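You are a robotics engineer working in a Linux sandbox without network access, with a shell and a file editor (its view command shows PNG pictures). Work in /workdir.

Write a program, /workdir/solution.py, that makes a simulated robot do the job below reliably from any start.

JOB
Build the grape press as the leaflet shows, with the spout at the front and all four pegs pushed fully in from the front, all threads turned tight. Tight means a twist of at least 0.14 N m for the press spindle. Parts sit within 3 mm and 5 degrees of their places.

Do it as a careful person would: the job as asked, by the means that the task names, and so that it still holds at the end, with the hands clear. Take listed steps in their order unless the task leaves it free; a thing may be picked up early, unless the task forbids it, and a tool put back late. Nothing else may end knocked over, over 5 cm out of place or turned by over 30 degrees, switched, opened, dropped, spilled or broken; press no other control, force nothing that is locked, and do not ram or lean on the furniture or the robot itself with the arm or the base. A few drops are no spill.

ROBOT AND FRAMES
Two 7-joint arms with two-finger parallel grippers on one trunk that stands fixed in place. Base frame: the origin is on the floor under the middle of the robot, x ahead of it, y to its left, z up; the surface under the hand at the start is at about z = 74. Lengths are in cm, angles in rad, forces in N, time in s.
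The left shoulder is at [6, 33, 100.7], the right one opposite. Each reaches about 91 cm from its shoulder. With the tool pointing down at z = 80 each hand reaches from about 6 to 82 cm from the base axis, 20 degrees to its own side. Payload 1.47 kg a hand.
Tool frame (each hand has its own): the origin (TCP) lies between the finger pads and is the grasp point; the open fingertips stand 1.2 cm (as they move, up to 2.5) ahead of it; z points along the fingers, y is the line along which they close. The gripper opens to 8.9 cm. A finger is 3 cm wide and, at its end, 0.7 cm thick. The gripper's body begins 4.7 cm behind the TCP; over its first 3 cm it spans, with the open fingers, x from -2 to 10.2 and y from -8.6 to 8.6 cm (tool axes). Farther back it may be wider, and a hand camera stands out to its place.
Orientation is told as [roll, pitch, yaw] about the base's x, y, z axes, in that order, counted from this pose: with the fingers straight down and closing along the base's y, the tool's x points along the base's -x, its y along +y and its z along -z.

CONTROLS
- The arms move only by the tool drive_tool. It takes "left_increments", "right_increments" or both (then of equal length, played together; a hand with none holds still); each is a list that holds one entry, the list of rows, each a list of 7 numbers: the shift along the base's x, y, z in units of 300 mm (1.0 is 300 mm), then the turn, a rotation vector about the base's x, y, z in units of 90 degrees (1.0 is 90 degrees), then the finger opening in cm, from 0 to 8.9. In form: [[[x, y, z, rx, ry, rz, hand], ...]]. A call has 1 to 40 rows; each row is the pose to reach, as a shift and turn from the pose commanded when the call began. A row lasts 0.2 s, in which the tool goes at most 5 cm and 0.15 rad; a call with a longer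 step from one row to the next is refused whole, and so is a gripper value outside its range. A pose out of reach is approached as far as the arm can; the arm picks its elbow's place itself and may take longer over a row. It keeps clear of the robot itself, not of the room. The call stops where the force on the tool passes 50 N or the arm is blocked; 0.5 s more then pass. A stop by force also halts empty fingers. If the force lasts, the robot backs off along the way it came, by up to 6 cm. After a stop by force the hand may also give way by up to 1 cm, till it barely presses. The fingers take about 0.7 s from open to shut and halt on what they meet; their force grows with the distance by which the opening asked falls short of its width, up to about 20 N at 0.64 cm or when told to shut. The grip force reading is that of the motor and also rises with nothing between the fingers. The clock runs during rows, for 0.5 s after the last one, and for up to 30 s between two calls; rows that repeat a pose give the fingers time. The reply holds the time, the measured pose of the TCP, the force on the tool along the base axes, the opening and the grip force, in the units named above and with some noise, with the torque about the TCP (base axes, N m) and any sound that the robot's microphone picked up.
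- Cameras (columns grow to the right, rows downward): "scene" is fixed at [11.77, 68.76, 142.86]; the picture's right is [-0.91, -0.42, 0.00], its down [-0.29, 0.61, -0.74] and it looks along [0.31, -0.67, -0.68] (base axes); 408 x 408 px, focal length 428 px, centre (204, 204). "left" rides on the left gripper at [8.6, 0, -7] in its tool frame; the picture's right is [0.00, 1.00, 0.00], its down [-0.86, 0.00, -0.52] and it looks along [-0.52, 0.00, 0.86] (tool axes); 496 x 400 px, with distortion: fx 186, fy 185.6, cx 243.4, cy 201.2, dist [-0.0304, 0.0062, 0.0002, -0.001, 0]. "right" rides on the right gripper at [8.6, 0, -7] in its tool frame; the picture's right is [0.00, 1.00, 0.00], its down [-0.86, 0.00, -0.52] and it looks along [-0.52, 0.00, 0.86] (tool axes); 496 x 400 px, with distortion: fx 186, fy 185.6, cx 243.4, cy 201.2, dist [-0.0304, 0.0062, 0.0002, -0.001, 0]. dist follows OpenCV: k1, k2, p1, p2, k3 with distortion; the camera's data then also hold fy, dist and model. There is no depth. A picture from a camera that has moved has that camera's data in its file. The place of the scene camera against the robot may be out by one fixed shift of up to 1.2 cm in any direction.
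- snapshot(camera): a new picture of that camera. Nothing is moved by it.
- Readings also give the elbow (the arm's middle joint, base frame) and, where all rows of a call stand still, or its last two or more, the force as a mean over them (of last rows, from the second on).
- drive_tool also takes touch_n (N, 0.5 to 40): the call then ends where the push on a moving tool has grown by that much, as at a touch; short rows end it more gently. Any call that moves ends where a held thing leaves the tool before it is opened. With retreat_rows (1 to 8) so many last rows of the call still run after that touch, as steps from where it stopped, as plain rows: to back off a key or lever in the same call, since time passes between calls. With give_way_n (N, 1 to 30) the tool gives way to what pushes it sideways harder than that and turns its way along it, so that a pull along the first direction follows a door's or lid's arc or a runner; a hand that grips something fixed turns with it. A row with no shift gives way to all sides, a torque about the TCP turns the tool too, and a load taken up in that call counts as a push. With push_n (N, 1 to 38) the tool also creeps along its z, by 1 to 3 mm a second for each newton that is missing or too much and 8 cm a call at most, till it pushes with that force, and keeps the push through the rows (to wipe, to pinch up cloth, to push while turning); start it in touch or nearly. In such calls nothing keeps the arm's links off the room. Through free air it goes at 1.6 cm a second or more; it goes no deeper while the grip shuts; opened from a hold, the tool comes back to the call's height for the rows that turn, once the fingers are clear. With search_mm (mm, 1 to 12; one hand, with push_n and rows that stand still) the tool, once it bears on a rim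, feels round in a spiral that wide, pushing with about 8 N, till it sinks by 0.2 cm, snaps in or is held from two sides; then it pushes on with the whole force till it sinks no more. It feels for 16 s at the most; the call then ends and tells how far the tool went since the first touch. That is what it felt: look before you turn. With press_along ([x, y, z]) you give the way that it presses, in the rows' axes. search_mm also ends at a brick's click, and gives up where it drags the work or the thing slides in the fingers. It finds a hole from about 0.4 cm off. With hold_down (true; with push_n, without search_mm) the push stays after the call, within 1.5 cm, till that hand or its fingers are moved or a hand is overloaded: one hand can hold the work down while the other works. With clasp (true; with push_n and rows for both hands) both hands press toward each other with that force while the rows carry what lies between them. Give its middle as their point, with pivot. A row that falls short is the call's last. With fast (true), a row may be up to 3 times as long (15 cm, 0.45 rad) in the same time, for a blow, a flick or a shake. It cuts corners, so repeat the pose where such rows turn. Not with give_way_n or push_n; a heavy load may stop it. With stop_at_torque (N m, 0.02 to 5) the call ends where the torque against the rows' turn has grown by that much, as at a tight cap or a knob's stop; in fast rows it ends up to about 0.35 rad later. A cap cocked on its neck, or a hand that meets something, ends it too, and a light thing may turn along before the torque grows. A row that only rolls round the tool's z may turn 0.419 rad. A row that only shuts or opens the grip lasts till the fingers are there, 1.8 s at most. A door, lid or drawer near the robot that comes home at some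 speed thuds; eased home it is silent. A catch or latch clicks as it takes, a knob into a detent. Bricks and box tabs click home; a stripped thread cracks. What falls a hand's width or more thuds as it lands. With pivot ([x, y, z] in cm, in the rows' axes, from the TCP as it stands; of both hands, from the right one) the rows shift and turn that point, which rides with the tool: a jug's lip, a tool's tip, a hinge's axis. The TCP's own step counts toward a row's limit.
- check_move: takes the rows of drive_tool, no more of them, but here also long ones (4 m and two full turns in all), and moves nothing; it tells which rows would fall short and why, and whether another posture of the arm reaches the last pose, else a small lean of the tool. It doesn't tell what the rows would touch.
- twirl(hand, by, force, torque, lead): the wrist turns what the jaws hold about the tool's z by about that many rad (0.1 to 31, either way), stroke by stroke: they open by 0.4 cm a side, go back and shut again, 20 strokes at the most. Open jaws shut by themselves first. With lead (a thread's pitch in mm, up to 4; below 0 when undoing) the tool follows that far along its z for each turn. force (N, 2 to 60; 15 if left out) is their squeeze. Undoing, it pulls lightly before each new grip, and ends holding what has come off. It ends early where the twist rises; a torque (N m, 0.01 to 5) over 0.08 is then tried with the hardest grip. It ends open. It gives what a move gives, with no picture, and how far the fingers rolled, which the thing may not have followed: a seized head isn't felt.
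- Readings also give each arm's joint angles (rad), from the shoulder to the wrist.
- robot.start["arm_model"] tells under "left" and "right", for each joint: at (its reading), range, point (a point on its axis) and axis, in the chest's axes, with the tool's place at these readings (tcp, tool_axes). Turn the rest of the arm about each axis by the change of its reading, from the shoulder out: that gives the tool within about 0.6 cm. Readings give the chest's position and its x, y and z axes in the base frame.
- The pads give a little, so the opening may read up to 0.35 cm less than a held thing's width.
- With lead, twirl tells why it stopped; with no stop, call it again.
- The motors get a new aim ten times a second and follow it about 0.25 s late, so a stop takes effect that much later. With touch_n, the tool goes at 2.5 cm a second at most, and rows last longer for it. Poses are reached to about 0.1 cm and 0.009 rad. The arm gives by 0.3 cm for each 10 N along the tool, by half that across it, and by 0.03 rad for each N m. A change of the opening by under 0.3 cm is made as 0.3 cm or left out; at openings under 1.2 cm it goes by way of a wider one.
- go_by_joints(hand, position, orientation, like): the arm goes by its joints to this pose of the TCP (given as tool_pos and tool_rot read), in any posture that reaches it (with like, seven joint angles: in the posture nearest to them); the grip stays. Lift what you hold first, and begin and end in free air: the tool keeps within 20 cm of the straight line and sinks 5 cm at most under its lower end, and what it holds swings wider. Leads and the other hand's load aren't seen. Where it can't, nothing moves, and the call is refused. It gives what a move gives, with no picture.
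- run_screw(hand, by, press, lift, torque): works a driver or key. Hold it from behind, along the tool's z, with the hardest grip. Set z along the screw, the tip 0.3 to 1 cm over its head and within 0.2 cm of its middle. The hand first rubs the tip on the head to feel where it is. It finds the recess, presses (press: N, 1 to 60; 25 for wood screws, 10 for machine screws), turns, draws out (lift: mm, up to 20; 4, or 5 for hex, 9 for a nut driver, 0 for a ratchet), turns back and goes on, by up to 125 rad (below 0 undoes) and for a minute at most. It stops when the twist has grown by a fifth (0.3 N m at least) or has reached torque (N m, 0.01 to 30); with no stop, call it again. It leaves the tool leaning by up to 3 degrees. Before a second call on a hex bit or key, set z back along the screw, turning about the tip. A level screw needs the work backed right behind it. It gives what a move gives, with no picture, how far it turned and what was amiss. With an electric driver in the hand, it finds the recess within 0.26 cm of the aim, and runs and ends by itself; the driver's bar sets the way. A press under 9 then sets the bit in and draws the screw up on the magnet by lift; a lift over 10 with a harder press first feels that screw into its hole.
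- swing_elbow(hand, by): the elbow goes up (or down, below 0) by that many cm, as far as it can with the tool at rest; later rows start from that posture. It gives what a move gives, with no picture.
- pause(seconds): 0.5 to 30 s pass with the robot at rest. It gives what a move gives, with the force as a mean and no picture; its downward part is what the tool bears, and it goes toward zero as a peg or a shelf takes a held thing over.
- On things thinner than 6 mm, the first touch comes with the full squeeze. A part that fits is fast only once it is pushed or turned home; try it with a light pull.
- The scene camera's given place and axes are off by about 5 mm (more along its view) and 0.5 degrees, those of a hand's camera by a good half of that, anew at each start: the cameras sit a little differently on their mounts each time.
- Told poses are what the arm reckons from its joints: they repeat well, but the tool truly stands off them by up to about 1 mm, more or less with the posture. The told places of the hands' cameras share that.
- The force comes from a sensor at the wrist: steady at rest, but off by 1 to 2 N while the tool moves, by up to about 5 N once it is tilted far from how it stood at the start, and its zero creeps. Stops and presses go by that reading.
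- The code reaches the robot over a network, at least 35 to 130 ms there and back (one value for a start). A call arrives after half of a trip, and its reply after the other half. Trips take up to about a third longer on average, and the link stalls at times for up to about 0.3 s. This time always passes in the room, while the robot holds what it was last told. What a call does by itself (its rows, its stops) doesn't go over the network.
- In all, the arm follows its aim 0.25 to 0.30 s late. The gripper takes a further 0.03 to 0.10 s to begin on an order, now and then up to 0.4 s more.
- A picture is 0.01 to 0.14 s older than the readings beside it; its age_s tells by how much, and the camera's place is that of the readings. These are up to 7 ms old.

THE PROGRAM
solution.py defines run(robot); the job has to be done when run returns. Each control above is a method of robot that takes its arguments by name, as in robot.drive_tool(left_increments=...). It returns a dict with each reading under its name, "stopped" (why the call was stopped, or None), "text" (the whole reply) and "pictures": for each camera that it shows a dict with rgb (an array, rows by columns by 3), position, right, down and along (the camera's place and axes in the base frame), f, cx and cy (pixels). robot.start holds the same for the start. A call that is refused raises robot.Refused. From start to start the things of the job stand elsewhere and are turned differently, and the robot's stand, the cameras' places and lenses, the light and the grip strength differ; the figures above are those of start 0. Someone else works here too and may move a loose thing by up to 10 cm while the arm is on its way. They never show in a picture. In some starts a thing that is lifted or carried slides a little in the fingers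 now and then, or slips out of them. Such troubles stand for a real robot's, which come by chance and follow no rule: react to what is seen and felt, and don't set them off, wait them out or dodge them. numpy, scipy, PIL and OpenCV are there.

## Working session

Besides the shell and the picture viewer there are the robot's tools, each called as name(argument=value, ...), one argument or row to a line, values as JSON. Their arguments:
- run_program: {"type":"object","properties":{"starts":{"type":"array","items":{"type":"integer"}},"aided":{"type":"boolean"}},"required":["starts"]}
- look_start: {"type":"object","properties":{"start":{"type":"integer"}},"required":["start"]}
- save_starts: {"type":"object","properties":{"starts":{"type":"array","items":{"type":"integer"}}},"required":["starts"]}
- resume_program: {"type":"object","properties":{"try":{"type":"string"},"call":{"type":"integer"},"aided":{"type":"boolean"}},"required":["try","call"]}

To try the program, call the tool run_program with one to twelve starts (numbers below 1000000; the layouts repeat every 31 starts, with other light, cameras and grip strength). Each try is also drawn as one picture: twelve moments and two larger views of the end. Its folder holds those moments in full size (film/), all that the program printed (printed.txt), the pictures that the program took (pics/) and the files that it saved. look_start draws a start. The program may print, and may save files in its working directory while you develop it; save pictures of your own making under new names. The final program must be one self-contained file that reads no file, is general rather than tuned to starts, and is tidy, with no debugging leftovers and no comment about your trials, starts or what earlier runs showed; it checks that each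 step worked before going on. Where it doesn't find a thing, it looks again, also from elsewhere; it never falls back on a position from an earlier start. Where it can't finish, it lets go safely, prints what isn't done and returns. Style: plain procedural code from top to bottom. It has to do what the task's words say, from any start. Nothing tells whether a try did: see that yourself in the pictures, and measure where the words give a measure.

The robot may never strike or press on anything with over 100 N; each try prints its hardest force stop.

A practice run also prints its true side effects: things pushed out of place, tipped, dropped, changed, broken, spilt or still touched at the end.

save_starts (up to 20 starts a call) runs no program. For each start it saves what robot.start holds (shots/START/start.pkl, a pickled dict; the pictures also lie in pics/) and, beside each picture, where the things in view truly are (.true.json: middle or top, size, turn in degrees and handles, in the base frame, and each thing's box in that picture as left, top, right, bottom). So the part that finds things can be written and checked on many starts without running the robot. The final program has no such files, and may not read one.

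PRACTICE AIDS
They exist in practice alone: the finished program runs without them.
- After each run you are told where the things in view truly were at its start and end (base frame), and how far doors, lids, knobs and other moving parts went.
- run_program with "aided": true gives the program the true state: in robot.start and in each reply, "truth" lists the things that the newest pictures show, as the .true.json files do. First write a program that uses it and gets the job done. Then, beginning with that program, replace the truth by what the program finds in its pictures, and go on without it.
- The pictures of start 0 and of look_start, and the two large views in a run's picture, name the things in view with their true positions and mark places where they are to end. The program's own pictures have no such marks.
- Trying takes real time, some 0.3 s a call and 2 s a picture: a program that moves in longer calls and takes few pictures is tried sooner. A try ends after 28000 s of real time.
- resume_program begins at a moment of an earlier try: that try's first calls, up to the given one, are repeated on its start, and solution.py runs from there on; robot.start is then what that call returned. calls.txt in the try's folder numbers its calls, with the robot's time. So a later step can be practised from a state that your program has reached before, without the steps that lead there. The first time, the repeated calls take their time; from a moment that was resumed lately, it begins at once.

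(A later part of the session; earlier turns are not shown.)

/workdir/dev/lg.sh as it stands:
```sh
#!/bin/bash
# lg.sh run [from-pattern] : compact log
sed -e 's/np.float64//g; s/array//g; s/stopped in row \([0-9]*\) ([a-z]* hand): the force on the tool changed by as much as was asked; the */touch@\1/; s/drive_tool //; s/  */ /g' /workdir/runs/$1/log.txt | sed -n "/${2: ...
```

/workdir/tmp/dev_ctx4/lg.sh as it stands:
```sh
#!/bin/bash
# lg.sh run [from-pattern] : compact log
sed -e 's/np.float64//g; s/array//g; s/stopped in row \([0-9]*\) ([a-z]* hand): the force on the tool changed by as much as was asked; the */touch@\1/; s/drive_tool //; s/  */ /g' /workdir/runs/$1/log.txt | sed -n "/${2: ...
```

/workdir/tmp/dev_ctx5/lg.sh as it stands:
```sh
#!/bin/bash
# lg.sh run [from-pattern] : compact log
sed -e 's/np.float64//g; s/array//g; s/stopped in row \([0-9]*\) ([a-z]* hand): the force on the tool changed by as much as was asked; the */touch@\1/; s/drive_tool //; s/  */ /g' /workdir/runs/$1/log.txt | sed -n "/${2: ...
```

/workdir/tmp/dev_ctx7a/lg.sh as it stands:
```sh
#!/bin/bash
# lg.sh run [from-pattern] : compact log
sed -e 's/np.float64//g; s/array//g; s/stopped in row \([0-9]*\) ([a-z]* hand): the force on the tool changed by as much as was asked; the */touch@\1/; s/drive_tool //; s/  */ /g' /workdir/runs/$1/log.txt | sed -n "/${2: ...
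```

run_program(
  starts=[3,7,8,10,11,12,13,14],
  aided=true,
)

```text
start 3: the program ran to its end; ended at 1020 s after 639 calls; force stops 0; side effects: none; picture: runs/030_start3/film.png
truly, at the start (base frame, cm): must pan middle [48.9, -12.6, 75.0], turned -98.0 degrees; grape basket middle [68.5, -15.8, 77.7], turned -168.0 degrees; pressing plate middle [37.3, -28.8, 76.1], turned -73.0 degrees; thrust block middle [68.3, -36.6, 75.2], turned -15.0 degrees; press beam middle [54.1, 46.3, 75.9], turned 82.0 degrees; press post middle [72.8, 15.0, 75.6], turned -3.0 degrees; walnut peg middle [34.4, 43.0, 76.5], turned -73.0 degrees; walnut peg middle [37.1, 34.2, 76.5], turned -73.0 degrees; press post middle [57.6, 23.7, 75.6], turned -104.0 degrees; walnut peg middle [35.7, 38.6, 76.5], turned -73.0 degrees; walnut peg middle [38.4, 29.8, 76.5], turned -73.0 degrees; press spindle middle [40.5, 8.3, 75.3], turned 29.0 degrees; peg holder middle [37.3, 36.8, 75.3], turned -73.0 degrees; post holder middle [64.5, 37.0, 75.9], turned -90.0 degrees
truly, at the end (base frame, cm): must pan middle [53.7, 7.8, 81.0], turned -89.0 degrees; grape basket middle [55.1, 8.0, 84.1], turned -152.0 degrees; pressing plate middle [55.0, 8.0, 87.7], turned -44.0 degrees; thrust block middle [55.0, 8.0, 90.2], turned 26.0 degrees; press beam middle [55.0, 8.1, 94.3], turned 90.0 degrees; press post middle [55.0, -2.5, 86.2], turned -90.0 degrees; walnut peg middle [54.4, -2.5, 94.1], turned -90.0 degrees; walnut peg middle [54.4, -2.4, 78.1], turned -90.0 degrees; press post middle [55.0, 18.5, 86.2], turned 90.0 degrees; walnut peg middle [54.5, 18.5, 94.1], turned -90.0 degrees; walnut peg middle [54.4, 18.5, 78.1], turned -90.0 degrees; press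 spindle middle [55.0, 8.1, 96.3], turned 89.0 degrees
The press is built, and its spindle took a twist of 0.22 N m.

start 7: the program ran to its end; ended at 1238 s after 782 calls; force stops 0; side effects: none; picture: runs/030_start7/film.png
truly, at the start (base frame, cm): must pan middle [38.6, -27.7, 75.0], turned 106.0 degrees; grape basket middle [57.4, -29.6, 77.7], turned -90.0 degrees; pressing plate middle [45.0, -48.1, 76.1], turned 109.0 degrees; thrust block middle [60.6, -18.7, 75.2], turned -81.0 degrees; press beam middle [48.0, 22.8, 75.9], turned -90.0 degrees; press post middle [35.1, -6.1, 75.6], turned -13.0 degrees; walnut peg middle [31.1, 25.8, 76.5], turned -92.0 degrees; walnut peg middle [30.8, 16.6, 76.5], turned -92.0 degrees; press post middle [34.9, 38.0, 75.6], turned 125.0 degrees; walnut peg middle [31.0, 21.2, 76.5], turned -92.0 degrees; walnut peg middle [30.6, 12.0, 76.5], turned -92.0 degrees; press spindle middle [67.9, -1.0, 75.3], turned 97.0 degrees; peg holder middle [31.9, 18.9, 75.3], turned -92.0 degrees; post holder middle [59.5, 22.0, 75.9], turned -90.0 degrees
truly, at the end (base frame, cm): must pan middle [48.8, -7.0, 81.0], turned -90.0 degrees; grape basket middle [50.0, -7.1, 84.1], turned -58.0 degrees; pressing plate middle [50.1, -7.0, 87.7], turned 159.0 degrees; thrust block middle [50.2, -7.0, 90.2], turned -63.0 degrees; press beam middle [50.1, -7.0, 94.3], turned -90.0 degrees; press post middle [50.0, -17.5, 86.2], turned 90.0 degrees; walnut peg middle [49.4, -17.5, 94.1], turned -90.0 degrees; walnut peg middle [49.4, -17.5, 78.1], turned -90.0 degrees; press post middle [50.0, 3.5, 86.2], turned 90.0 degrees; walnut peg middle [49.5, 3.5, 94.1], turned -90.0 degrees; walnut peg middle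 [49.4, 3.5, 78.1], turned -90.0 degrees; press spindle middle [50.1, -7.0, 96.3], turned 71.0 degrees
The press is built, and its spindle took a twist of 0.22 N m.

start 8: the program ran to its end; ended at 1181 s after 702 calls; force stops 0; side effects: none; picture: runs/030_start8/film.png
truly, at the start (base frame, cm): must pan middle [34.3, -11.8, 75.0], turned 163.0 degrees; grape basket middle [51.9, -10.8, 77.7], turned 161.0 degrees; pressing plate middle [32.0, -33.1, 76.1], turned -132.0 degrees; thrust block middle [51.5, -25.1, 75.2], turned -105.0 degrees; press beam middle [42.8, 41.0, 75.9], turned -89.0 degrees; press post middle [63.3, 37.7, 75.6], turned 2.0 degrees; walnut peg middle [33.7, 38.2, 76.5], turned -107.0 degrees; walnut peg middle [31.0, 29.4, 76.5], turned -107.0 degrees; press post middle [61.7, 54.1, 75.6], turned 85.0 degrees; walnut peg middle [32.3, 33.8, 76.5], turned -107.0 degrees; walnut peg middle [29.7, 25.0, 76.5], turned -107.0 degrees; press spindle middle [59.4, 18.4, 75.3], turned 117.0 degrees; peg holder middle [32.7, 31.4, 75.3], turned -107.0 degrees; post holder middle [54.5, 37.0, 75.9], turned -90.0 degrees
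truly, at the end (base frame, cm): must pan middle [43.7, 7.9, 81.0], turned -89.0 degrees; grape basket middle [45.0, 7.9, 84.1], turned 180.0 degrees; pressing plate middle [44.8, 7.9, 87.7], turned -98.0 degrees; thrust block middle [44.8, 7.9, 90.2], turned -75.0 degrees; press beam middle [45.0, 8.1, 94.3], turned -90.0 degrees; press post middle [45.0, 18.5, 86.2], turned -90.0 degrees; walnut peg middle [44.4, -2.5, 94.1], turned -90.0 degrees; press post middle [45.0, -2.5, 86.2], turned -90.0 degrees; walnut peg middle [44.5, 18.5, 94.1], turned -90.0 degrees; walnut peg middle [44.4, -2.5, 78.1], turned -90.0 degrees; press spindle middle [45.0, 8.1, 96.3], turned 119.0 degrees
The press is built, and its spindle took a twist of 0.22 N m.

start 10: the program ran to its end; ended at 1131 s after 744 calls; force stops 0; side effects: none; picture: runs/030_start10/film.png
truly, at the start (base frame, cm): must pan middle [54.4, -32.3, 75.0], turned -5.0 degrees; grape basket middle [71.2, -17.8, 77.7], turned 180.0 degrees; pressing plate middle [39.7, -36.8, 76.1], turned 3.0 degrees; thrust block middle [66.2, -41.3, 75.2], turned 115.0 degrees; press beam middle [51.4, 22.7, 75.9], turned -95.0 degrees; press post middle [68.4, 36.8, 75.6], turned 41.0 degrees; walnut peg middle [40.9, 18.4, 76.5], turned -106.0 degrees; walnut peg middle [38.4, 9.6, 76.5], turned -106.0 degrees; press post middle [59.4, 30.8, 83.7], turned 3.0 degrees; walnut peg middle [39.7, 14.0, 76.5], turned -106.0 degrees; walnut peg middle [37.2, 5.1, 76.5], turned -106.0 degrees; press spindle middle [49.6, -2.0, 78.8], turned 176.0 degrees; peg holder middle [40.0, 11.6, 75.3], turned -106.0 degrees; post holder middle [64.5, 17.0, 75.9], turned -90.0 degrees
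truly, at the end (base frame, cm): must pan middle [53.7, -12.2, 81.0], turned -89.0 degrees; grape basket middle [55.1, -12.0, 84.1], turned -164.0 degrees; pressing plate middle [55.1, -12.0, 87.7], turned 37.0 degrees; thrust block middle [55.1, -12.0, 90.2], turned 141.0 degrees; press beam middle [55.0, -12.0, 94.3], turned -90.0 degrees; press post middle [55.0, -22.5, 86.2], turned -90.0 degrees; walnut peg middle [54.4, -22.5, 78.1], turned -91.0 degrees; walnut peg middle [54.4, -1.5, 94.1], turned -90.0 degrees; press post middle [55.0, -1.5, 86.2], turned -90.0 degrees; walnut peg middle [54.4, -22.5, 94.1], turned -90.0 degrees; walnut peg middle [54.4, -1.5, 78.1], turned -90.0 degrees; press spindle middle [55.0, -12.0, 96.3], turned 180.0 degrees
The press is built, and its spindle took a twist of 0.22 N m.

start 11: the program ran to its end; ended at 1105 s after 709 calls; force stops 0; side effects: none; picture: runs/030_start11/film.png
truly, at the start (base frame, cm): must pan middle [32.6, -15.6, 75.0], turned 99.0 degrees; grape basket middle [58.4, -16.0, 77.7], turned 22.0 degrees; pressing plate middle [30.0, -37.1, 76.1], turned -59.0 degrees; thrust block middle [46.8, -15.7, 75.2], turned -36.0 degrees; press beam middle [44.0, 48.8, 75.9], turned 91.0 degrees; press post middle [51.4, 14.3, 83.7], turned 23.0 degrees; walnut peg middle [32.7, 39.3, 76.5], turned -79.0 degrees; walnut peg middle [34.5, 30.3, 76.5], turned -79.0 degrees; press post middle [32.4, 11.4, 75.6], turned 141.0 degrees; walnut peg middle [33.6, 34.8, 76.5], turned -79.0 degrees; walnut peg middle [35.3, 25.7, 76.5], turned -79.0 degrees; press spindle middle [66.7, 34.1, 75.3], turned -156.0 degrees; peg holder middle [35.0, 32.8, 75.3], turned -79.0 degrees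; post holder middle [54.5, 32.0, 75.9], turned -90.0 degrees
truly, at the end (base frame, cm): must pan middle [43.6, 2.8, 81.0], turned -89.0 degrees; grape basket middle [45.0, 3.0, 84.1], turned 41.0 degrees; pressing plate middle [45.0, 3.1, 87.7], turned -27.0 degrees; press beam middle [45.0, 3.0, 94.3], turned 90.0 degrees; press post middle [45.0, 13.5, 86.2], turned 90.0 degrees; walnut peg middle [44.5, 13.4, 94.1], turned -90.0 degrees; walnut peg middle [44.4, 13.5, 78.1], turned -90.0 degrees; press post middle [45.0, -7.5, 86.2], turned -90.0 degrees; walnut peg middle [44.4, -7.5, 94.1], turned -90.0 degrees; walnut peg middle [44.4, -7.5, 78.1], turned -90.0 degrees; press spindle middle [45.0, 3.0, 96.3], turned 120.0 degrees
The press is built, and its spindle took a twist of 0.22 N m.

start 12: the program ran to its end; ended at 1192 s after 728 calls; force stops 0; side effects: none; picture: runs/030_start12/film.png
truly, at the start (base frame, cm): must pan middle [43.6, -36.4, 75.0], turned 98.0 degrees; grape basket middle [65.8, -23.1, 77.7], turned -2.0 degrees; pressing plate middle [65.7, -38.0, 76.1], turned -19.0 degrees; thrust block middle [49.5, -15.0, 75.2], turned 150.0 degrees; press beam middle [51.3, 32.5, 75.9], turned -86.0 degrees; press post middle [75.4, 30.8, 75.6], turned 175.0 degrees; walnut peg middle [34.5, 33.4, 76.5], turned -68.0 degrees; walnut peg middle [37.9, 24.9, 76.5], turned -68.0 degrees; press post middle [80.9, 24.1, 75.8], turned 146.0 degrees; walnut peg middle [36.2, 29.2, 76.5], turned -68.0 degrees; walnut peg middle [39.6, 20.6, 76.5], turned -68.0 degrees; press spindle middle [59.0, 8.2, 78.8], turned 55.0 degrees; peg holder middle [37.9, 27.5, 75.3], turned -68.0 degrees; post holder middle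 [65.2, 30.4, 75.9], turned -81.0 degrees
truly, at the end (base frame, cm): must pan middle [53.7, -1.8, 81.0], turned -89.0 degrees; grape basket middle [55.1, -2.0, 84.1], turned 20.0 degrees; pressing plate middle [54.9, -2.1, 87.7], turned 17.0 degrees; thrust block middle [54.9, -2.1, 90.2], turned 165.0 degrees; press beam middle [55.0, -2.0, 94.3], turned -90.0 degrees; press post middle [55.0, -12.5, 86.2], turned -91.0 degrees; walnut peg middle [54.4, -12.4, 94.1], turned -90.0 degrees; walnut peg middle [54.4, -12.4, 78.1], turned -90.0 degrees; press post middle [55.0, 8.5, 86.2], turned -90.0 degrees; walnut peg middle [54.5, 8.6, 94.1], turned -90.0 degrees; walnut peg middle [54.4, 8.6, 78.1], turned -90.0 degrees; press spindle middle [55.0, -2.0, 96.3], turned 59.0 degrees
The press is built, and its spindle took a twist of 0.22 N m.

start 13: the program ran to its end; ended at 964 s after 615 calls; force stops 0; side effects: none; picture: runs/030_start13/film.png
truly, at the start (base frame, cm): must pan middle [37.2, -27.6, 75.0], turned 29.0 degrees; grape basket middle [64.2, -47.5, 77.7], turned 41.0 degrees; pressing plate middle [46.9, -51.2, 76.1], turned 98.0 degrees; thrust block middle [66.0, -31.1, 75.2], turned 165.0 degrees; press beam middle [48.5, 24.0, 75.9], turned -90.0 degrees; press post middle [29.7, 5.8, 75.6], turned 100.0 degrees; walnut peg middle [37.5, 26.8, 76.5], turned -90.0 degrees; walnut peg middle [37.5, 17.6, 76.5], turned -90.0 degrees; press post middle [68.8, 32.0, 75.6], turned -150.0 degrees; walnut peg middle [37.5, 22.2, 76.5], turned -90.0 degrees; walnut peg middle [37.5, 13.0, 76.5], turned -90.0 degrees; press spindle middle [61.1, 1.5, 75.3], turned -172.0 degrees; peg holder middle [38.5, 20.0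, 75.3], turned -90.0 degrees; post holder middle [59.5, 22.0, 75.9], turned -90.0 degrees; press leaflet middle [81.4, -7.0, 87.3], turned -90.0 degrees
truly, at the end (base frame, cm): must pan middle [48.8, -7.0, 81.0], turned -91.0 degrees; grape basket middle [50.0, -7.1, 84.1], turned 90.0 degrees; pressing plate middle [50.1, -7.1, 87.7], turned 159.0 degrees; thrust block middle [50.1, -7.1, 90.2], turned -166.0 degrees; press beam middle [50.1, -7.0, 94.3], turned -90.0 degrees; press post middle [50.0, 3.5, 86.2], turned 90.0 degrees; walnut peg middle [49.4, -17.6, 94.1], turned -90.0 degrees; walnut peg middle [49.4, -17.5, 78.1], turned -90.0 degrees; press post middle [50.0, -17.5, 86.2], turned 90.0 degrees; walnut peg middle [49.5, 3.5, 94.1], turned -89.0 degrees; walnut peg middle [49.4, 3.5, 78.1], turned -90.0 degrees; press spindle middle [50.1, -7.0, 96.3], turned 90.0 degrees
The press is built, and its spindle took a twist of 0.22 N m.

start 14: the program ran to its end; ended at 959 s after 600 calls; force stops 0; side effects: none; picture: runs/030_start14/film.png
truly, at the start (base frame, cm): must pan middle [31.2, -10.8, 75.0], turned -89.0 degrees; grape basket middle [60.1, -35.6, 77.7], turned -35.0 degrees; pressing plate middle [48.9, -10.5, 76.1], turned -152.0 degrees; thrust block middle [62.8, -9.3, 75.2], turned -111.0 degrees; press beam middle [45.3, 41.5, 75.9], turned -89.0 degrees; press post middle [25.3, 48.6, 75.6], turned -40.0 degrees; walnut peg middle [36.6, 43.3, 76.5], turned -114.0 degrees; walnut peg middle [32.9, 34.9, 76.5], turned -114.0 degrees; press post middle [62.1, 23.7, 75.6], turned -5.0 degrees; walnut peg middle [34.8, 39.1, 76.5], turned -114.0 degrees; walnut peg middle [31.1, 30.7, 76.5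], turned -114.0 degrees; press spindle middle [35.8, 20.8, 75.3], turned -6.0 degrees; post holder middle [54.5, 37.0, 75.9], turned -90.0 degrees; peg holder middle [34.8, 36.6, 75.3], turned -114.0 degrees; press leaflet middle [77.8, 1.0, 87.3], turned -87.0 degrees
truly, at the end (base frame, cm): must pan middle [43.8, 7.9, 81.0], turned -88.0 degrees; grape basket middle [45.2, 7.9, 84.1], turned 13.0 degrees; pressing plate middle [45.0, 7.9, 87.7], turned -134.0 degrees; thrust block middle [45.0, 7.9, 90.2], turned -93.0 degrees; press beam middle [45.1, 7.9, 94.3], turned -90.0 degrees; press post middle [45.0, -2.6, 86.2], turned -90.0 degrees; walnut peg middle [44.4, -2.5, 78.1], turned -90.0 degrees; walnut peg middle [44.4, 18.5, 78.1], turned -90.0 degrees; press post middle [45.0, 18.5, 86.2], turned -90.0 degrees; walnut peg middle [44.4, -2.5, 94.1], turned -90.0 degrees; walnut peg middle [44.5, 18.4, 94.1], turned -90.0 degrees; press spindle middle [45.1, 7.9, 96.3], turned 90.0 degrees
The press is built, and its spindle took a twist of 0.22 N m.
```

```bash
cd /workdir; for n in 3 7 8 10 11 12 13 14; do echo "== $n"; dev/lg.sh 030_start$n . 200 | grep -E "STOCK|BOXED|False|FORGET|PUT|FAILED|REFUSED|HOP|ASIDE|None|END|heard|reseat|home" | grep -v "stroke False" | cut -c1-170; done
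```

```text
== 3
 121 c92 STOCK#1 20 185s missing [] base[55. 8.]0.58 beam[54. 46.]0.64 post holder[65. 37.]0.83 peg holder[37. 37.]0.81 pan[ 49. -13.]0.80 basket[ 68. -16.]0.51 leaflet[8
 454 c299 home True ['|', (0.09, -25.4), (0.01, -3.0)]
 523 c339 home True ['|', (0.09, -2.8), (0.09, -4.1)]
 642 c412 home True ['|', (0.74, -23.2), (0.61, -3.9)]
 694 c451 insert False off [-3.79 -0.06 0.48] F [0.0, 0.7, -0.3] w 1.78
 695 c452 PUT BACK
 772 c500 home True ['|', (0.58, -5.0), (0.6, -5.5)]
 815 c532 reseat True ['|', (0.21, -0.7)]
 829 c539 reseat True ['|', (0.2, -0.5)]
 998 c627 reseat True ['|', (0.17, -0.5)]
1011 c634 reseat True ['|', (0.12, -0.3)]
1020 c639 END real 1370
== 7
 118 c90 STOCK#1 20 189s missing [] base[50. -7.]0.60 beam[48. 23.]0.63 post holder[60. 22.]0.80 peg holder[32. 19.]0.76 pan[ 39. -28.]0.75 basket[ 57. -30.]0.58 leaflet[
 118 c90 BOXED ['spindle']
 400 c276 insert False off [ 0.48 -0.01 4.08] F [-3.0, 1.1, 1.7] w 3.61
 401 c277 PUT BACK
 445 c306 FORGET post [35. 38. 76.]
 541 c382 STOCK#35 19 13s missing [] beam[48. 23.]0.63 post holder[60. 22.]0.80 peg holder[32. 19.]0.76 leaflet[83. -2.]0.66 post[35. -6.]0.47 spindle[60. 48.]0.38 peg[31
 720 c481 home True ['|', (0.13, -27.0), (0.09, -4.5)]
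 802 c527 home True ['|', (0.11, -21.2), (0.05, -3.8)]
 922 c598 home True ['|', (0.65, -7.1), (0.65, -6.3)]
 986 c638 home True ['|', (0.69, -8.7), (0.7, -9.6)]
1052 c679 reseat True ['|', (0.16, -3.6)]
1064 c687 reseat True ['|', (0.09, -2.8), (0.31, -2.7)]
1216 c770 reseat True ['|', (0.19, -2.1)]
1229 c777 reseat True ['|', (0.19, -3.0)]
1238 c782 END real 1569
== 8
 121 c91 STOCK#1 20 188s missing [] base[45. 8.]0.60 beam[43. 41.]0.67 post holder[54. 37.]0.84 peg holder[33. 31.]0.74 pan[ 34. -12.]0.62 basket[ 52. -11.]0.56 leaflet[7
 400 c257 insert False off [-0.47 -0.05 4.06] F [-0.1, -0.4, -1.5] w 3.6
 401 c258 PUT BACK
 494 c314 REFUSED go_by_joints it found no way there; nothing moved
 496 c317 REFUSED go_by_joints it found no way there; nothing moved
 562 c355 REFUSED go_by_joints it found no way there; nothing moved
 617 c384 home True ['|', (0.15, -27.1), (0.1, -2.6)]
 646 c404 REFUSED go_by_joints it found no way there; nothing moved
 648 c407 REFUSED go_by_joints it found no way there; nothing moved
 700 c434 home True ['|', (0.23, -19.4), (0.16, -1.7)]
 835 c513 home True ['|', (0.8, -19.0), (0.67, -3.2)]
 893 c548 home True ['|', (0.58, -4.3), (0.59, -4.8)]
 977 c596 reseat True ['|', (0.17, 0.9)]
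 989 c603 reseat True ['|', (0.19, 0.8)]
1159 c690 reseat True ['|', (0.16, 0.9)]
1171 c697 reseat True ['|', (0.18, 0.3)]
1181 c702 END real 1489
== 10
 116 c92 STOCK#1 20 177s missing ['leaflet'] base[ 55. -12.]0.62 beam[51. 23.]0.60 post holder[64. 17.]0.76 peg holder[40. 12.]0.77 pan[ 54. -32.]0.77 basket[ 71. -18.]0.
 240 c168 STOCK#2 19 9s missing ['leaflet'] beam[51. 23.]0.60 post holder[64. 17.]0.76 peg holder[40. 12.]0.77 pan[ 54. -32.]0.77 basket[ 71. -18.]0.55 plate[ 40. -37.]0.
 346 c248 STOCK#3 20 10s missing ['leaflet'] beam[51. 23.]0.60 post holder[64. 17.]0.76 peg holder[40. 12.]0.77 pan[ 54. -32.]0.77 basket[ 71. -18.]0.55 plate[ 40. -37.]0
 346 c248 BOXED ['spindle']
 682 c471 home True ['|', (0.07, -2.0), (0.12, -30.1)]
 755 c514 home True ['|', (0.1, -25.0), (0.02, -4.3)]
 860 c579 home True ['|', (0.61, -4.2), (0.62, -5.3)]
 919 c616 home True ['|', (0.56, -7.0), (0.54, -7.4)]
 965 c647 reseat True ['|', (0.2, 0.2)]
 976 c654 reseat True ['|', (0.2, -0.3)]
1113 c733 reseat True ['|', (0.2, 0.3)]
1126 c740 reseat True ['|', (0.13, 0.0)]
1131 c744 END real 1434
== 11
 112 c90 STOCK#1 20 192s missing [] base[45. 3.]0.57 beam[44. 49.]0.57 post holder[54. 32.]0.80 peg holder[35. 33.]0.70 pan[ 33. -16.]0.68 basket[ 58. -16.]0.58 leaflet[7
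 300 c200 pick block False w 5.79
 401 c278 STOCK#19 19 16s missing [] beam[44. 49.]0.57 post holder[54. 32.]0.80 peg holder[35. 33.]0.70 leaflet[76. -0.]0.61 post[32. 11.]0.53 post[51. 14.]0.42 spindle[6
 444 c301 sits False [ 6.9 66.31]
 601 c399 home True ['|', (0.07, -20.7), (0.03, -2.4)]
 633 c421 REFUSED go_by_joints it found no way there; nothing moved
 684 c450 home True ['|', (0.16, -24.3), (0.12, -3.4)]
 800 c524 home True ['|', (0.73, -23.0), (0.62, -4.6)]
 864 c565 home True ['|', (0.69, -4.7), (0.7, -5.7)]
 927 c608 reseat True ['|', (0.15, -1.1)]
 940 c615 reseat True ['|', (0.22, -0.7)]
1085 c697 reseat True ['|', (0.18, -0.2)]
1095 c704 reseat True ['|', (0.12, 0.0)]
1105 c709 END real 1391
== 12
 123 c91 STOCK#1 20 187s missing [] base[55. -2.]0.60 beam[51. 33.]0.61 post holder[65. 30.]0.80 peg holder[38. 27.]0.74 pan[ 44. -36.]0.81 basket[ 66. -23.]0.55 leaflet[
 123 c91 BOXED ['spindle']
 170 c103 FORGET spindle [59. 8. 79.]
 275 c181 STOCK#5 19 12s missing [] beam[51. 33.]0.61 post holder[65. 30.]0.80 peg holder[38. 27.]0.74 pan[ 44. -36.]0.81 basket[ 66. -23.]0.55 leaflet[83. -6.]0.60 plate
 275 c181 BOXED ['spindle']
 662 c431 home True ['|', (0.08, -24.9), (0.03, -2.8)]
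 737 c471 home True ['|', (0.05, -4.3), (0.05, -4.6)]
 864 c546 home True ['|', (0.5, -5.1), (0.69, -32.3), (0.51, -6.3)]
 936 c589 home True ['|', (0.62, -6.3), (0.63, -6.8)]
1000 c627 reseat True ['|', (0.12, -1.6)]
1014 c634 reseat True ['|', (0.12, -1.9)]
1168 c715 reseat True ['|', (0.13, -1.0)]
1181 c722 reseat True ['|', (0.2, -1.2)]
1192 c728 END real 1516
== 13
 115 c91 STOCK#1 20 181s missing [] base[50. -7.]0.58 beam[49. 24.]0.63 post holder[59. 22.]0.84 peg holder[38. 20.]0.79 pan[ 37. -28.]0.69 basket[ 64. -47.]0.61 leaflet[
 323 c222 REFUSED go_by_joints it found no way there; nothing moved
 470 c316 home True ['|', (0.08, -26.9), (0.04, -2.6)]
 541 c357 home True ['|', (0.09, -22.8), (0.05, -4.0)]
 666 c435 home True ['|', (0.51, -4.4), (0.51, -4.5)]
 720 c469 home True ['|', (0.62, -6.3), (0.63, -9.5)]
 786 c513 reseat True ['|', (0.19, -3.2)]
 797 c520 reseat True ['|', (0.18, -3.1)]
 946 c603 reseat True ['|', (0.16, -0.2)]
 957 c610 reseat True ['|', (0.19, -0.8)]
 964 c615 END real 1289
== 14
 115 c90 STOCK#1 20 189s missing [] base[45. 8.]0.57 beam[45. 42.]0.62 post holder[54. 37.]0.82 peg holder[35. 37.]0.70 pan[ 31. -11.]0.65 basket[ 60. -36.]0.59 leaflet[7
 448 c296 home True ['|', (0.13, -26.6), (0.11, -2.3)]
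 518 c338 home True ['|', (0.1, -21.1), (0.05, -2.9)]
 640 c414 home True ['|', (0.79, -20.9), (0.66, -4.5)]
 710 c456 home True ['|', (0.91, -26.2), (0.77, -6.2)]
 768 c494 reseat True ['|', (0.14, -0.6)]
 780 c501 reseat True ['|', (0.19, -0.3)]
 938 c588 reseat True ['|', (0.11, -0.6)]
 951 c595 reseat True ['|', (0.22, -0.5)]
 959 c600 END real 1261
```

```bash
cd /workdir; for n in 3 7 8 10 11 12 13 14; do echo "== $n"; dev/lg.sh 030_start$n . 200 | sed -n '/PLAN pan/,/PLAN post/p' | grep -E "fit#|hover|insert" | cut -d' ' -f4- | cut -c1-120; done
```

```text
== 3
fit#2 pan m0.68 moved [-0. -0.04 0. ] [ 0. 0. -0.2] err[ 0.08 -0.04 -0. ] t0
INHAND#5 hover [-0.14 0.15 -0.03] tilt 0/0
insert True off [ 0.02 0.06 -0.01] F [0.3, 0.6, -0.1] w 0.55
fit#6 pan m0.62 moved [ 0.07 -0.17 0.02] [ 0.1 0.2 -0.2] err[ 0.07 -0.01 0.02] t0
fit#7 basket m0.47 moved [-0.01 0.03 0. ] [-0. 0. -0.] err[-0.01 -0.01 0.05] t0
INHAND#10 hover [ 0.11 -0.01 0.12] tilt 1/0
insert True off [ 0.03 -0.05 0.05] F [0.2, -0.5, -1.5] w 1.11
fit#11 basket m0.47 moved [0.09 0.08 0.07] [0.5 0.1 0. ] err[ 0.01 -0.02 0.12] t0
fit#12 plate m0.58 moved [-0.1 -0.07 0. ] [0. 0. 0.] err[-0.14 -0.08 0. ] t0
INHAND#15 hover [ 0.02 -0.05 -0.09] tilt 0/0
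insert True off [ 0.04 -0.04 -0.03] F [-0.4, 0.5, 0.0] w 3.15
fit#16 plate m0.66 moved [ 0.01 -0.04 -0.08] [-0.1 0.3 0. ] err[-0.04 -0.08 -0.08] t0
fit#17 block m0.52 moved [ 0.08 -0.01 -0. ] [-0. -0. 0.] err[ 0.13 -0.02 -0.03] t0
INHAND#20 hover [ 0.1 -0.02 0.12] tilt 0/0
insert True off [ 0.01 -0.03 0.13] F [0.2, -0.6, 0.4] w 4.25
fit#21 block m0.56 moved [ 0.03 0.02 -0.08] [-0.3 -0.8 -0. ] err[ 0.1 -0.06 -0.11] t0
== 7
fit#7 pan m0.70 moved [-0.12 0.06 0. ] [ 0. -0. -0.2] err[-0.1 0.01 -0. ] t0
INHAND#10 hover [-0.05 0.17 0.01] tilt 1/0
insert True off [ 0.01 -0.03 0.03] F [-0.2, 0.1, -0.3] w 0.44
fit#11 pan m0.70 moved [0.18 0.01 0.07] [-0.2 1.3 -0.1] err[ 0.08 -0. 0.07] t0
fit#12 basket m0.53 moved [0.01 0.05 0. ] [-0. 0. -0.] err[0.03 0.03 0.05] t0
INHAND#15 hover [-0.09 -0.14 0.23] tilt 1/0
insert True off [-0.02 0.03 0.06] F [0.6, 0.9, -2.2] w 1.13
fit#16 basket m0.53 moved [-0. -0.08 -0.03] [-0.4 0.4 0. ] err[0.05 0.01 0.02] t0
fit#17 plate m0.62 moved [-0.05 -0.03 -0. ] [ 0. -0. 0.] err[-0.08 -0.04 -0. ] t0
INHAND#20 hover [-0.02 -0.01 -0.02] tilt 0/0
insert True off [ 0.06 0.01 -0. ] F [-0.1, 0.5, 0.4] w 3.2
fit#21 plate m0.73 moved [ 0.15 -0.01 -0.01] [-0.3 0.1 0. ] err[ 0.09 -0.06 -0.01] t0
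fit#22 block m0.54 moved [-0.04 -0.08 -0. ] [0. 0. 0.] err[-0.03 -0.12 -0.03] t0
INHAND#25 hover [-0.1 -0.04 -0.04] tilt 0/0
insert True off [ 0.03 0.06 -0.02] F [-0.2, 0.2, 0.3] w 4.16
fit#26 block m0.49 moved [ 0.01 -0.02 -0.05] [-0.1 0.3 0. ] err[-0.02 -0.07 -0.08] t0
== 8
fit#2 pan m0.72 moved [-0.21 0.1 0. ] [ 0. -0. -0.2] err[-0.1 0.05 -0. ] t0
INHAND#5 hover [-0.05 -0.15 0. ] tilt 0/0
insert True off [ 0. -0.02 -0.08] F [-0.6, -0.1, -0.3] w 0.48
fit#6 pan m0.60 moved [ 0.2 -0.05 0.07] [-0.2 0.1 0.9] err[ 0.05 -0.03 0.06] t0
fit#7 basket m0.55 moved [0.01 0.02 0. ] [ 0. 0. -0.] err[-0.05 -0.02 0.05] t0
INHAND#10 hover [-0.08 0.12 0.19] tilt 1/0
insert True off [ 0.07 -0.01 0.09] F [0.4, 0.2, -2.6] w 1.08
fit#11 basket m0.50 moved [-0.02 0.02 0.02] [ 0.5 0.4 -0. ] err[-0.01 0.03 0.07] t0
fit#12 plate m0.61 moved [-0.2 0.16 0. ] [0. 0. 0.] err[-0.12 0.06 0. ] t0
INHAND#15 hover [-0.06 -0.07 0.05] tilt 0/0
insert True off [-0.01 -0.04 0.12] F [-0.1, -0.3, 0.2] w 3.15
fit#16 plate m0.76 moved [-0.14 0.03 0.01] [ 0.3 -0.2 0. ] err[-0.16 -0.06 0.01] t0
fit#17 block m0.46 moved [-0.03 0.01 -0. ] [0. 0. 0.] err[-0.02 0. -0.03] t0
INHAND#20 hover [0. 0.02 0.07] tilt 0/0
insert True off [-0.01 -0.01 0.01] F [0.3, 0.3, 0.2] w 4.2
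fit#21 block m0.49 moved [ 0.01 -0.04 0. ] [ 0. -0. 0.] err[ 0.06 -0.01 -0.03] t0
== 10
fit#9 pan m0.68 moved [ 0.03 -0. 0. ] [-0. 0. 0.2] err[0.01 0.05 0. ] t0
INHAND#12 hover [-0.22 0.1 -0. ] tilt 5/0
insert True off [0.04 0.03 0.23] F [0.1, 0.0, -1.0] w 0.55
fit#13 pan m0.67 moved [ 0.04 -0.17 0.05] [-0.3 0.1 -0.3] err[0.13 0.01 0.05] t0
fit#14 basket m0.54 moved [ 0.08 -0.01 0. ] [-0. -0. 0.] err[ 0.05 -0.03 0.05] t0
INHAND#17 hover [-0. -0.06 0.11] tilt 1/0
insert True off [0.05 0.02 0.05] F [0.3, 0.1, -2.5] w 1.12
fit#18 basket m0.51 moved [ 0.13 0.02 -0.01] [ 0.2 -0. 0. ] err[ 0.03 -0.05 0.03] t0
fit#19 plate m0.60 moved [-0.05 0.01 0. ] [ 0. -0. 0.] err[-0.03 0.03 0. ] t0
INHAND#22 hover [ 0.01 -0.04 -0.04] tilt 0/0
insert True off [ 0.05 0.04 -0.05] F [-0.2, -0.1, 0.6] w 3.2
fit#23 plate m0.73 moved [ 0.01 0.01 -0.01] [-0.1 -0.2 0. ] err[-0.03 -0.03 -0.01] t0
fit#24 block m0.53 moved [-0.04 0. -0. ] [ 0. -0. 0.] err[-0.04 -0.02 -0.03] t0
INHAND#27 hover [0.01 0.03 0.08] tilt 0/0
insert True off [0.04 0.01 0.12] F [-0.5, 0.1, 1.2] w 4.2
fit#28 block m0.55 moved [ 0.02 -0.01 -0.01] [0.2 0.2 0. ] err[-0.02 -0.04 -0.04] t0
== 11
fit#2 pan m0.77 moved [-0.05 -0. 0. ] [-0. -0. -0.1] err[ 0.03 -0.01 -0. ] t0
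INHAND#5 hover [-0.16 0.15 -0.02] tilt 0/0
insert True off [-0.02 0.04 0.08] F [0.2, -0.4, -1.9] w 0.56
fit#6 pan m0.61 moved [-0.04 -0.16 0.1 ] [ 0.1 0.5 -0.1] err[0.05 0.07 0.1 ] t0
fit#7 basket m0.56 moved [-0.09 -0.02 0. ] [0. 0. 0.] err[-0.05 0. 0.05] t0
INHAND#10 hover [-0.02 0.03 0.01] tilt 1/0
insert True off [ 0.04 0.03 -0.04] F [0.1, 0.7, -2.1] w 1.12
fit#11 basket m0.49 moved [-0.06 -0.02 0.05] [ 0.1 0.3 -0. ] err[-0.08 -0.04 0.1 ] t0
fit#12 plate m0.83 moved [0.08 0.08 0. ] [ 0. -0. -0.] err[0.08 0.02 0. ] t0
INHAND#15 hover [-0.08 -0.01 0.07] tilt 0/0
insert True off [0.09 0. 0.18] F [-0.1, -0.4, -0.1] w 3.2
fit#16 plate m0.73 moved [0.08 0.06 0.03] [ 0.2 -0.2 -0. ] err[0.05 0.05 0.02] t0
fit#17 block m0.61 moved [ 0.05 -0.01 -0. ] [-0. -0. 0.] err[ 0.07 -0.02 -0.03] t0
fit#20 block m0.58 moved [ 0.07 -0.03 0. ] [-0. -0. 0.] err[ 0.04 0.04 -0.03] t0
INHAND#23 hover [ 0.02 -0.07 0.04] tilt 0/0
insert True off [-0.01 0.04 -0.01] F [0.4, -0.1, 0.8] w 4.19
fit#24 block m0.59 moved [ 0.03 0.06 -0.04] [-0.4 -0.7 -0. ] err[ 0.06 0.01 -0.07] t0
== 12
fit#11 pan m0.75 moved [-0.01 0.02 0. ] [ 0. -0. -0.2] err[ 0.03 -0.04 -0. ] t0
INHAND#14 hover [0.15 0.11 0.18] tilt 0/0
insert True off [ 0.09 -0.01 0.27] F [0.5, -0.1, -1.4] w 0.52
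fit#15 pan m0.66 moved [0.05 0.12 0.13] [ 0.9 -0.2 0.2] err[ 0.07 -0.11 0.13] t0
fit#16 basket m0.50 moved [-0.04 -0.02 0. ] [-0. -0. -0.] err[ 0.05 -0.09 0.05] t0
INHAND#19 hover [0.07 0. 0.21] tilt 1/0
insert True off [0.02 0.02 0.07] F [0.5, 0.6, -2.6] w 1.13
fit#20 basket m0.53 moved [ 0.02 -0.07 -0.04] [-0.2 0.3 0. ] err[-0.05 -0.06 0.01] t0
fit#21 plate m0.59 moved [-0.02 -0.03 0. ] [0. 0. 0.] err[ 0. -0.09 0. ] t0
INHAND#24 hover [-0.02 -0.01 -0.01] tilt 0/0
insert True off [ 0. 0.04 -0.02] F [0.4, 0.2, 0.3] w 3.19
fit#25 plate m0.70 moved [-0.02 0.03 0.02] [-0.6 -0.1 0. ] err[ 0.02 -0.01 0.02] t0
fit#26 block m0.57 moved [ 0.02 0.11 -0. ] [ 0. -0. 0.] err[ 0.04 0.12 -0.03] t0
INHAND#29 hover [ 0.04 0.01 -0.02] tilt 0/0
insert True off [ 0.02 -0.01 -0.01] F [0.0, -0.3, 0.0] w 4.23
fit#30 block m0.53 moved [-0.05 -0.06 -0.02] [ 0.4 -0.6 0. ] err[ 0.07 0.03 -0.05] t0
== 13
fit#2 pan m0.67 moved [-0.05 0.07 -0. ] [-0. 0. 0.4] err[ 0.06 0.07 -0. ] t0
INHAND#5 hover [-0. -0.19 -0.27] tilt 0/0
insert True off [ 0.03 -0.04 -0.09] F [-0.4, 0.4, -0.1] w 0.43
fit#6 pan m0.60 moved [ 0.06 -0.03 -0.05] [ 0.2 0.6 -0.6] err[-0.03 -0.03 -0.05] t0
fit#7 basket m0.56 moved [ 0. -0.04 0. ] [ 0. 0. -0.] err[ 0.04 -0.01 0.05] t0
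INHAND#10 hover [-0.12 -0.01 0.08] tilt 1/0
insert True off [ 0.07 -0.05 0.01] F [0.5, 0.0, -2.4] w 1.12
fit#11 basket m0.50 moved [ 0.01 -0.07 -0.02] [0.1 0.4 0. ] err[0.04 0.02 0.03] t0
fit#12 plate m0.63 moved [-0.08 -0.04 -0. ] [ 0. -0. 0.] err[ 0. -0.04 -0. ] t0
INHAND#15 hover [ 0.01 0.04 -0.01] tilt 1/0
insert True off [0.02 0.03 0.01] F [-0.2, -0.1, 0.0] w 3.16
fit#16 plate m0.67 moved [ 0. -0.01 -0.04] [ 0. -0.1 0. ] err[ 0.03 -0.05 -0.04] t0
fit#17 block m0.51 moved [ 0.03 0.02 -0. ] [-0. -0. -0.] err[ 0.09 0.05 -0.03] t0
INHAND#20 hover [-0.07 -0.04 -0. ] tilt 0/0
insert True off [ 0. -0. 0.] F [0.4, 0.3, 0.1] w 4.24
fit#21 block m0.55 moved [ 0.08 -0.02 -0.04] [-0.3 -0.3 -0. ] err[ 0.01 0.03 -0.07] t0
== 14
fit#2 pan m0.45 moved [ 0.21 -0.23 -0. ] [-0. 0. -0.1] err[ 0.32 -0.21 -0. ] t0
INHAND#5 hover [-0.15 0.08 -0.16] tilt 0/0
insert True off [-0. 0.05 -0.07] F [0.5, -0.5, -0.1] w 0.47
fit#6 pan m0.56 moved [ 0.25 -0.01 -0.05] [1.3 0.9 2.7] err[ 0.13 0.07 -0.05] t0
fit#7 basket m0.58 moved [-0.06 0.07 -0. ] [ 0. -0. -0.] err[-0.16 0.01 0.05] t0
INHAND#10 hover [ 0.12 -0.05 0.16] tilt 1/0
insert True off [0. 0.01 0.04] F [-0.4, 0.1, -2.5] w 1.12
fit#11 basket m0.46 moved [ 0. -0.12 0.02] [ 0.3 -0.3 0. ] err[-0.15 -0.02 0.07] t0
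fit#12 plate m0.65 moved [-0.08 0. 0. ] [ 0. -0. -0.] err[-0.13 -0.04 -0. ] t0
INHAND#15 hover [-0.04 -0.05 0.07] tilt 0/0
insert True off [ 0.08 -0. 0.05] F [-0.3, 0.2, 0.6] w 3.19
fit#16 plate m0.63 moved [-0.03 -0.04 0.01] [0.4 0.1 0. ] err[-0.12 -0.12 0. ] t0
fit#17 block m0.55 moved [ 0.05 0.09 -0. ] [-0. -0. -0.] err[ 0.02 0.07 -0.03] t0
INHAND#20 hover [ 0.03 -0.02 0.07] tilt 0/0
insert True off [-0.01 0. 0.04] F [0.1, 0.1, 0.4] w 4.25
fit#21 block m0.53 moved [-0. 0.08 -0.04] [-0.4 -1.1 -0. ] err[-0.02 0.06 -0.07] t0
```

```bash
cd /workdir; dev/lg.sh 030_start7 "PLAN post" 190 | head -48; echo ======; dev/lg.sh 030_start8 "PLAN post" 190 | head -50
```

```text
 337 c230 PLAN post 4s ('post', ([35., -6., 76.]), 'left', (2.0), 'tilt30 dir77 cam[-0.2 -0.8 -0.5]', 'tilt60 dir-0 cam[ 0.5 -0. 0.9]', '')
 358 c241 fit#27 post m0.53 moved [ 0.07 0.11 -0. ] [-0. -0. -0.3] err[ 0.03 0.12 -0. ] t90
 363 c245 INHAND#28 grip [ 0.09 0.04 -0.16] tilt 90/90
 364 c246 pick post True w 3.61
 364 c247 INHAND#29 lift [ 0.12 0.03 -0.18] tilt 90/90
 374 c255 INHAND#30 hover [ 0.06 -0.03 0.13] tilt 3/0
 377 c257 feel 3.48 [-2.5, 1.5, 3.0]
 381 c260 feel 3.44 [-2.9, 1.5, 3.1]
 384 c263 feel 3.51 [-3.0, 1.1, 3.3]
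 388 c266 feel 3.46 [-2.9, 1.4, 3.3]
 391 c269 feel 3.47 [-2.7, 1.3, 3.1]
 395 c272 feel 3.06 [-2.9, 1.3, 1.7]
 399 c275 feel 3.49 [-2.6, 1.5, 3.1]
 400 c276 insert False off [ 0.48 -0.01 4.08] F [-3.0, 1.1, 1.7] w 3.61
 401 c277 PUT BACK
 417 c286 feel 0.09 [-1.7, 1.1, 2.2]
 425 c293 fit#31 post m0.47 moved [-0.08 -0.11 -0. ] [-0. -0. 0.3] err[ 0.04 0.11 -0. ] t90
 425 c293 PLAN post 3s ('post', ([35., 38., 76.]), 'left', (2.0), 'tilt30 dir-145 cam[ 0.7 0.5 -0.5]', 'tilt60 dir-0 cam[ 0.5 -0. 0.9]', '')
 438 c300 fit#32 post m0.48 moved [-0.04 -0.07 -0. ] [-0. 0. -0.4] err[-0.08 -0.03 -0. ] t90
 443 c304 INHAND#33 grip [ 0.05 0.01 -0.03] tilt 90/90
 443 c305 ~ {} stopped in row 4 (left hand): the held thing left the tool; the commanded pose is now the ['stopped in row 4 (left hand): the held thing left the tool; the commanded pose is n
 445 c305 pick post True w 0.0
 445 c306 INHAND#34 lift [2.07 0.08 3.51] tilt 90/90
 445 c306 FORGET post [35. 38. 76.]
 541 c382 STOCK#35 19 13s missing [] beam[48. 23.]0.63 post holder[60. 22.]0.80 peg holder[32. 19.]0.76 leaflet[83. -2.]0.66 post[35. -6.]0.47 spindle[60. 48.]0.38 peg[31. 12.]0.56 peg[31. 1
 541 c382 PLAN post 4s ('post', ([35., -6., 76.]), 'left', (2.0), 'tilt30 dir77 cam[-0.2 -0.8 -0.5]', 'tilt60 dir-0 cam[ 0.5 -0. 0.9]', '')
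 575 c393 fit#36 post m0.56 moved [ 0.01 0.07 -0. ] [-0. 0. -0.3] err[ 0.03 0.11 -0. ] t90
 581 c397 INHAND#37 grip [ 0.11 0.02 -0.18] tilt 90/90
 582 c398 pick post True w 3.61
 582 c399 INHAND#38 lift [ 0.11 0.03 -0.09] tilt 90/90
 592 c407 INHAND#39 hover [ 0.12 0.01 -0.11] tilt 0/180
 599 c409 feel -0.17 [-2.3, 1.4, 3.0]
 599 c409 insert True off [ 0.1 0.01 -0.17] F [-2.3, 1.4, 3.0] w 3.61
 610 c418 fit#40 post m0.46 moved [ 0.07 -0.07 -0.09] [-0.1 -0.3 -0.9] err[ 0.07 -0.08 -0.09] t0
 610 c418 sits True [0.13 0.92]
 610 c418 PLAN post 2s ('post', ([35., 38., 76.]), 'left', (2.2), 'tilt30 dir-143 cam[ 0.7 0.5 -0.5]', 'tilt60 dir-0 cam[ 0.5 -0. 0.9]', '')
 622 c425 fit#41 post m0.51 moved [-0.12 -0.11 0. ] [-0.1 0.6 -0.2] err[-0.18 -0.04 -0.08] t90
 627 c429 INHAND#42 grip [ 0.06 0. -0.07] tilt 90/90
 629 c430 pick post True w 3.61
 629 c431 INHAND#43 lift [ 0.13 0.02 -0.16] tilt 90/90
 639 c438 INHAND#44 hover [ 0.12 0.03 -0.17] tilt 1/0
 646 c440 feel -0.17 [-3.0, 1.4, 3.1]
 646 c440 insert True off [ 0. 0.01 -0.17] F [-3.0, 1.4, 3.1] w 3.61
 660 c451 fit#45 post m0.45 moved [-0.06 0. -0. ] [ 0.2 -0.2 0.4] err[-0.05 -0.01 -0. ] t0
 660 c451 sits True [0.06 0.52]
 660 c451 PLAN peg 8s ('peg', ([31., 12., 77.]), 'right', (1.5), 'tilt46 dir-2 cam[ 0.7 -0. 0.7]', 'tilt52 dir-27 cam[0.7 0.4 0.6]', '')
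 685 c461 fit#46 peg m0.53 moved [ 0. -0.08 0.01] [ 0. 0.2 -0. ] err[-0.01 0.03 0.06] t90
 690 c465 INHAND#47 grip [ 0.02 -0.07 0.13] tilt 90/89
======
 335 c213 PLAN post 4s ('post', ([61., 54., 76.]), 'left', (2.0), 'tilt15 dir-5 cam[ 1. -0.1 0.3]', 'tilt75 dir0 cam[-0.3 -0. -1. ]', '')
 355 c223 fit#22 post m0.63 moved [ 0.19 -0.04 -0. ] [-0. -0. -0.1] err[-0.02 -0.06 -0. ] t90
 361 c227 INHAND#23 grip [ 0.05 -0.07 -0.04] tilt 90/90
 363 c228 pick post True w 3.6
 363 c229 INHAND#24 lift [ 0.09 -0.06 -0.05] tilt 90/90
 375 c236 INHAND#25 hover [ 0.58 0.02 -0.36] tilt 178/0
 378 c238 feel 4.01 [0.1, -0.4, 0.0]
 382 c241 feel 4.00 [-0.1, -0.2, -0.3]
 384 c244 feel 4.03 [0.2, -0.4, -0.6]
 388 c247 feel 4.03 [0.0, -0.2, -0.4]
 392 c250 feel 4.00 [0.0, -0.7, -0.4]
 396 c253 feel 3.97 [0.4, -0.7, -0.6]
 399 c256 feel 3.99 [-0.2, -0.1, 0.0]
 400 c257 insert False off [-0.47 -0.05 4.06] F [-0.1, -0.4, -1.5] w 3.6
 401 c258 PUT BACK
 419 c265 feel -0.11 [0.0, -0.6, -0.8]
 429 c272 fit#26 post m0.56 moved [-0.04 0.06 0. ] [ 0. -0. 0.1] err[ 0.04 -0.1 0. ] t90
 429 c272 PLAN post 4s ('post', ([62., 54., 76.]), 'left', (2.1), 'tilt15 dir-5 cam[ 1. -0.1 0.3]', 'tilt75 dir0 cam[-0.3 -0. -1. ]', '')
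 438 c276 fit#27 post m0.60 moved [ 0.02 -0.01 -0. ] [-0. -0. 0.1] err[ 0.06 -0.11 0. ] t90
 443 c280 INHAND#28 grip [-0.04 -0.11 -0.08] tilt 90/90
 445 c281 pick post True w 3.6
 445 c282 INHAND#29 lift [-0.04 -0.12 -0.11] tilt 90/90
 454 c289 INHAND#30 hover [ 0.12 0. -0.1 ] tilt 180/180
 460 c291 feel 0.15 [0.8, -0.9, -1.1]
 460 c291 insert True off [0.11 0.02 0.15] F [0.8, -0.9, -1.1] w 3.6
 470 c299 fit#31 post m0.54 moved [0.02 0.06 0.04] [-0. -0.5 0.6] 
 470 c299 sits True [0.07 0.8 ]
 470 c299 PLAN post 1s ('post', ([63., 38., 76.]), 'left', (3.7), 'tilt30 dir-88 cam[-0. 0.9 -0.5]', 'tilt60 dir0 cam[0.5 0. 0.9]', '')
 482 c306 fit#32 post m0.57 moved [ 0.11 -0.18 -0. ] [ 0. 0. -0.2] 
 492 c311 pick post True w 3.6
 494 c314 REFUSED go_by_joints it found no way there; nothing moved
 496 c317 REFUSED go_by_joints it found no way there; nothing moved
 508 c323 feel -0.06 [-0.3, -0.3, 0.1]
 508 c323 insert True off [ 0.01 -0.06 -0.06] F [-0.3, -0.3, 0.1] w 3.6
 521 c333 fit#36 post m0.48 moved [ 0.01 -0.06 -0.05] [-0. -0.1 -0. ] 
 521 c333 sits True [0.08 0.14]
 521 c333 PLAN peg 7s ('peg', ([30., 25., 77.]), 'right', (2.2), 'tilt30 dir72 cam[ 1. -0.3 0. ]', 'tilt45 dir90 cam[1. 0. 0.]', '')
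 547 c343 fit#37 peg m0.58 moved [0.18 0.08 0.07] [0. 0. 0.2] 
 554 c348 pick peg True w 1.8
 562 c355 REFUSED go_by_joints it found no way there; nothing moved
 580 c365 feel -0.02 [0.1, 0.4, -1.3]
 580 c365 insert True off [ 0.02 -0.02 0.06] F [0.1, 0.4, -1.3] w 1.77
 617 c384 home True ['|', (0.15, -27.1), (0.1, -2.6)]
 617 c384 PLAN peg 3s ('peg', ([34., 38., 77.]), 'left', (3.1), 'tilt30 dir-104 cam[ 1. -0.3 0. ]', 'tilt45 dir-90 cam[1. 0. 0.]', '')
 633 c394 fit#41 peg m0.59 moved [ 0.13 -0.05 0.07] [0.1 0.3 0.1] 
 641 c399 pick peg True w 1.8
 646 c404 REFUSED go_by_joints it found no way there; nothing moved
 648 c407 REFUSED go_by_joints it found no way there; nothing moved
 660 c414 feel 0.01 [-0.2, -0.6, -0.4]
 660 c414 insert True off [-0.01 0.07 0.01] F [-0.2, -0.6, -0.4] w 1.77
```

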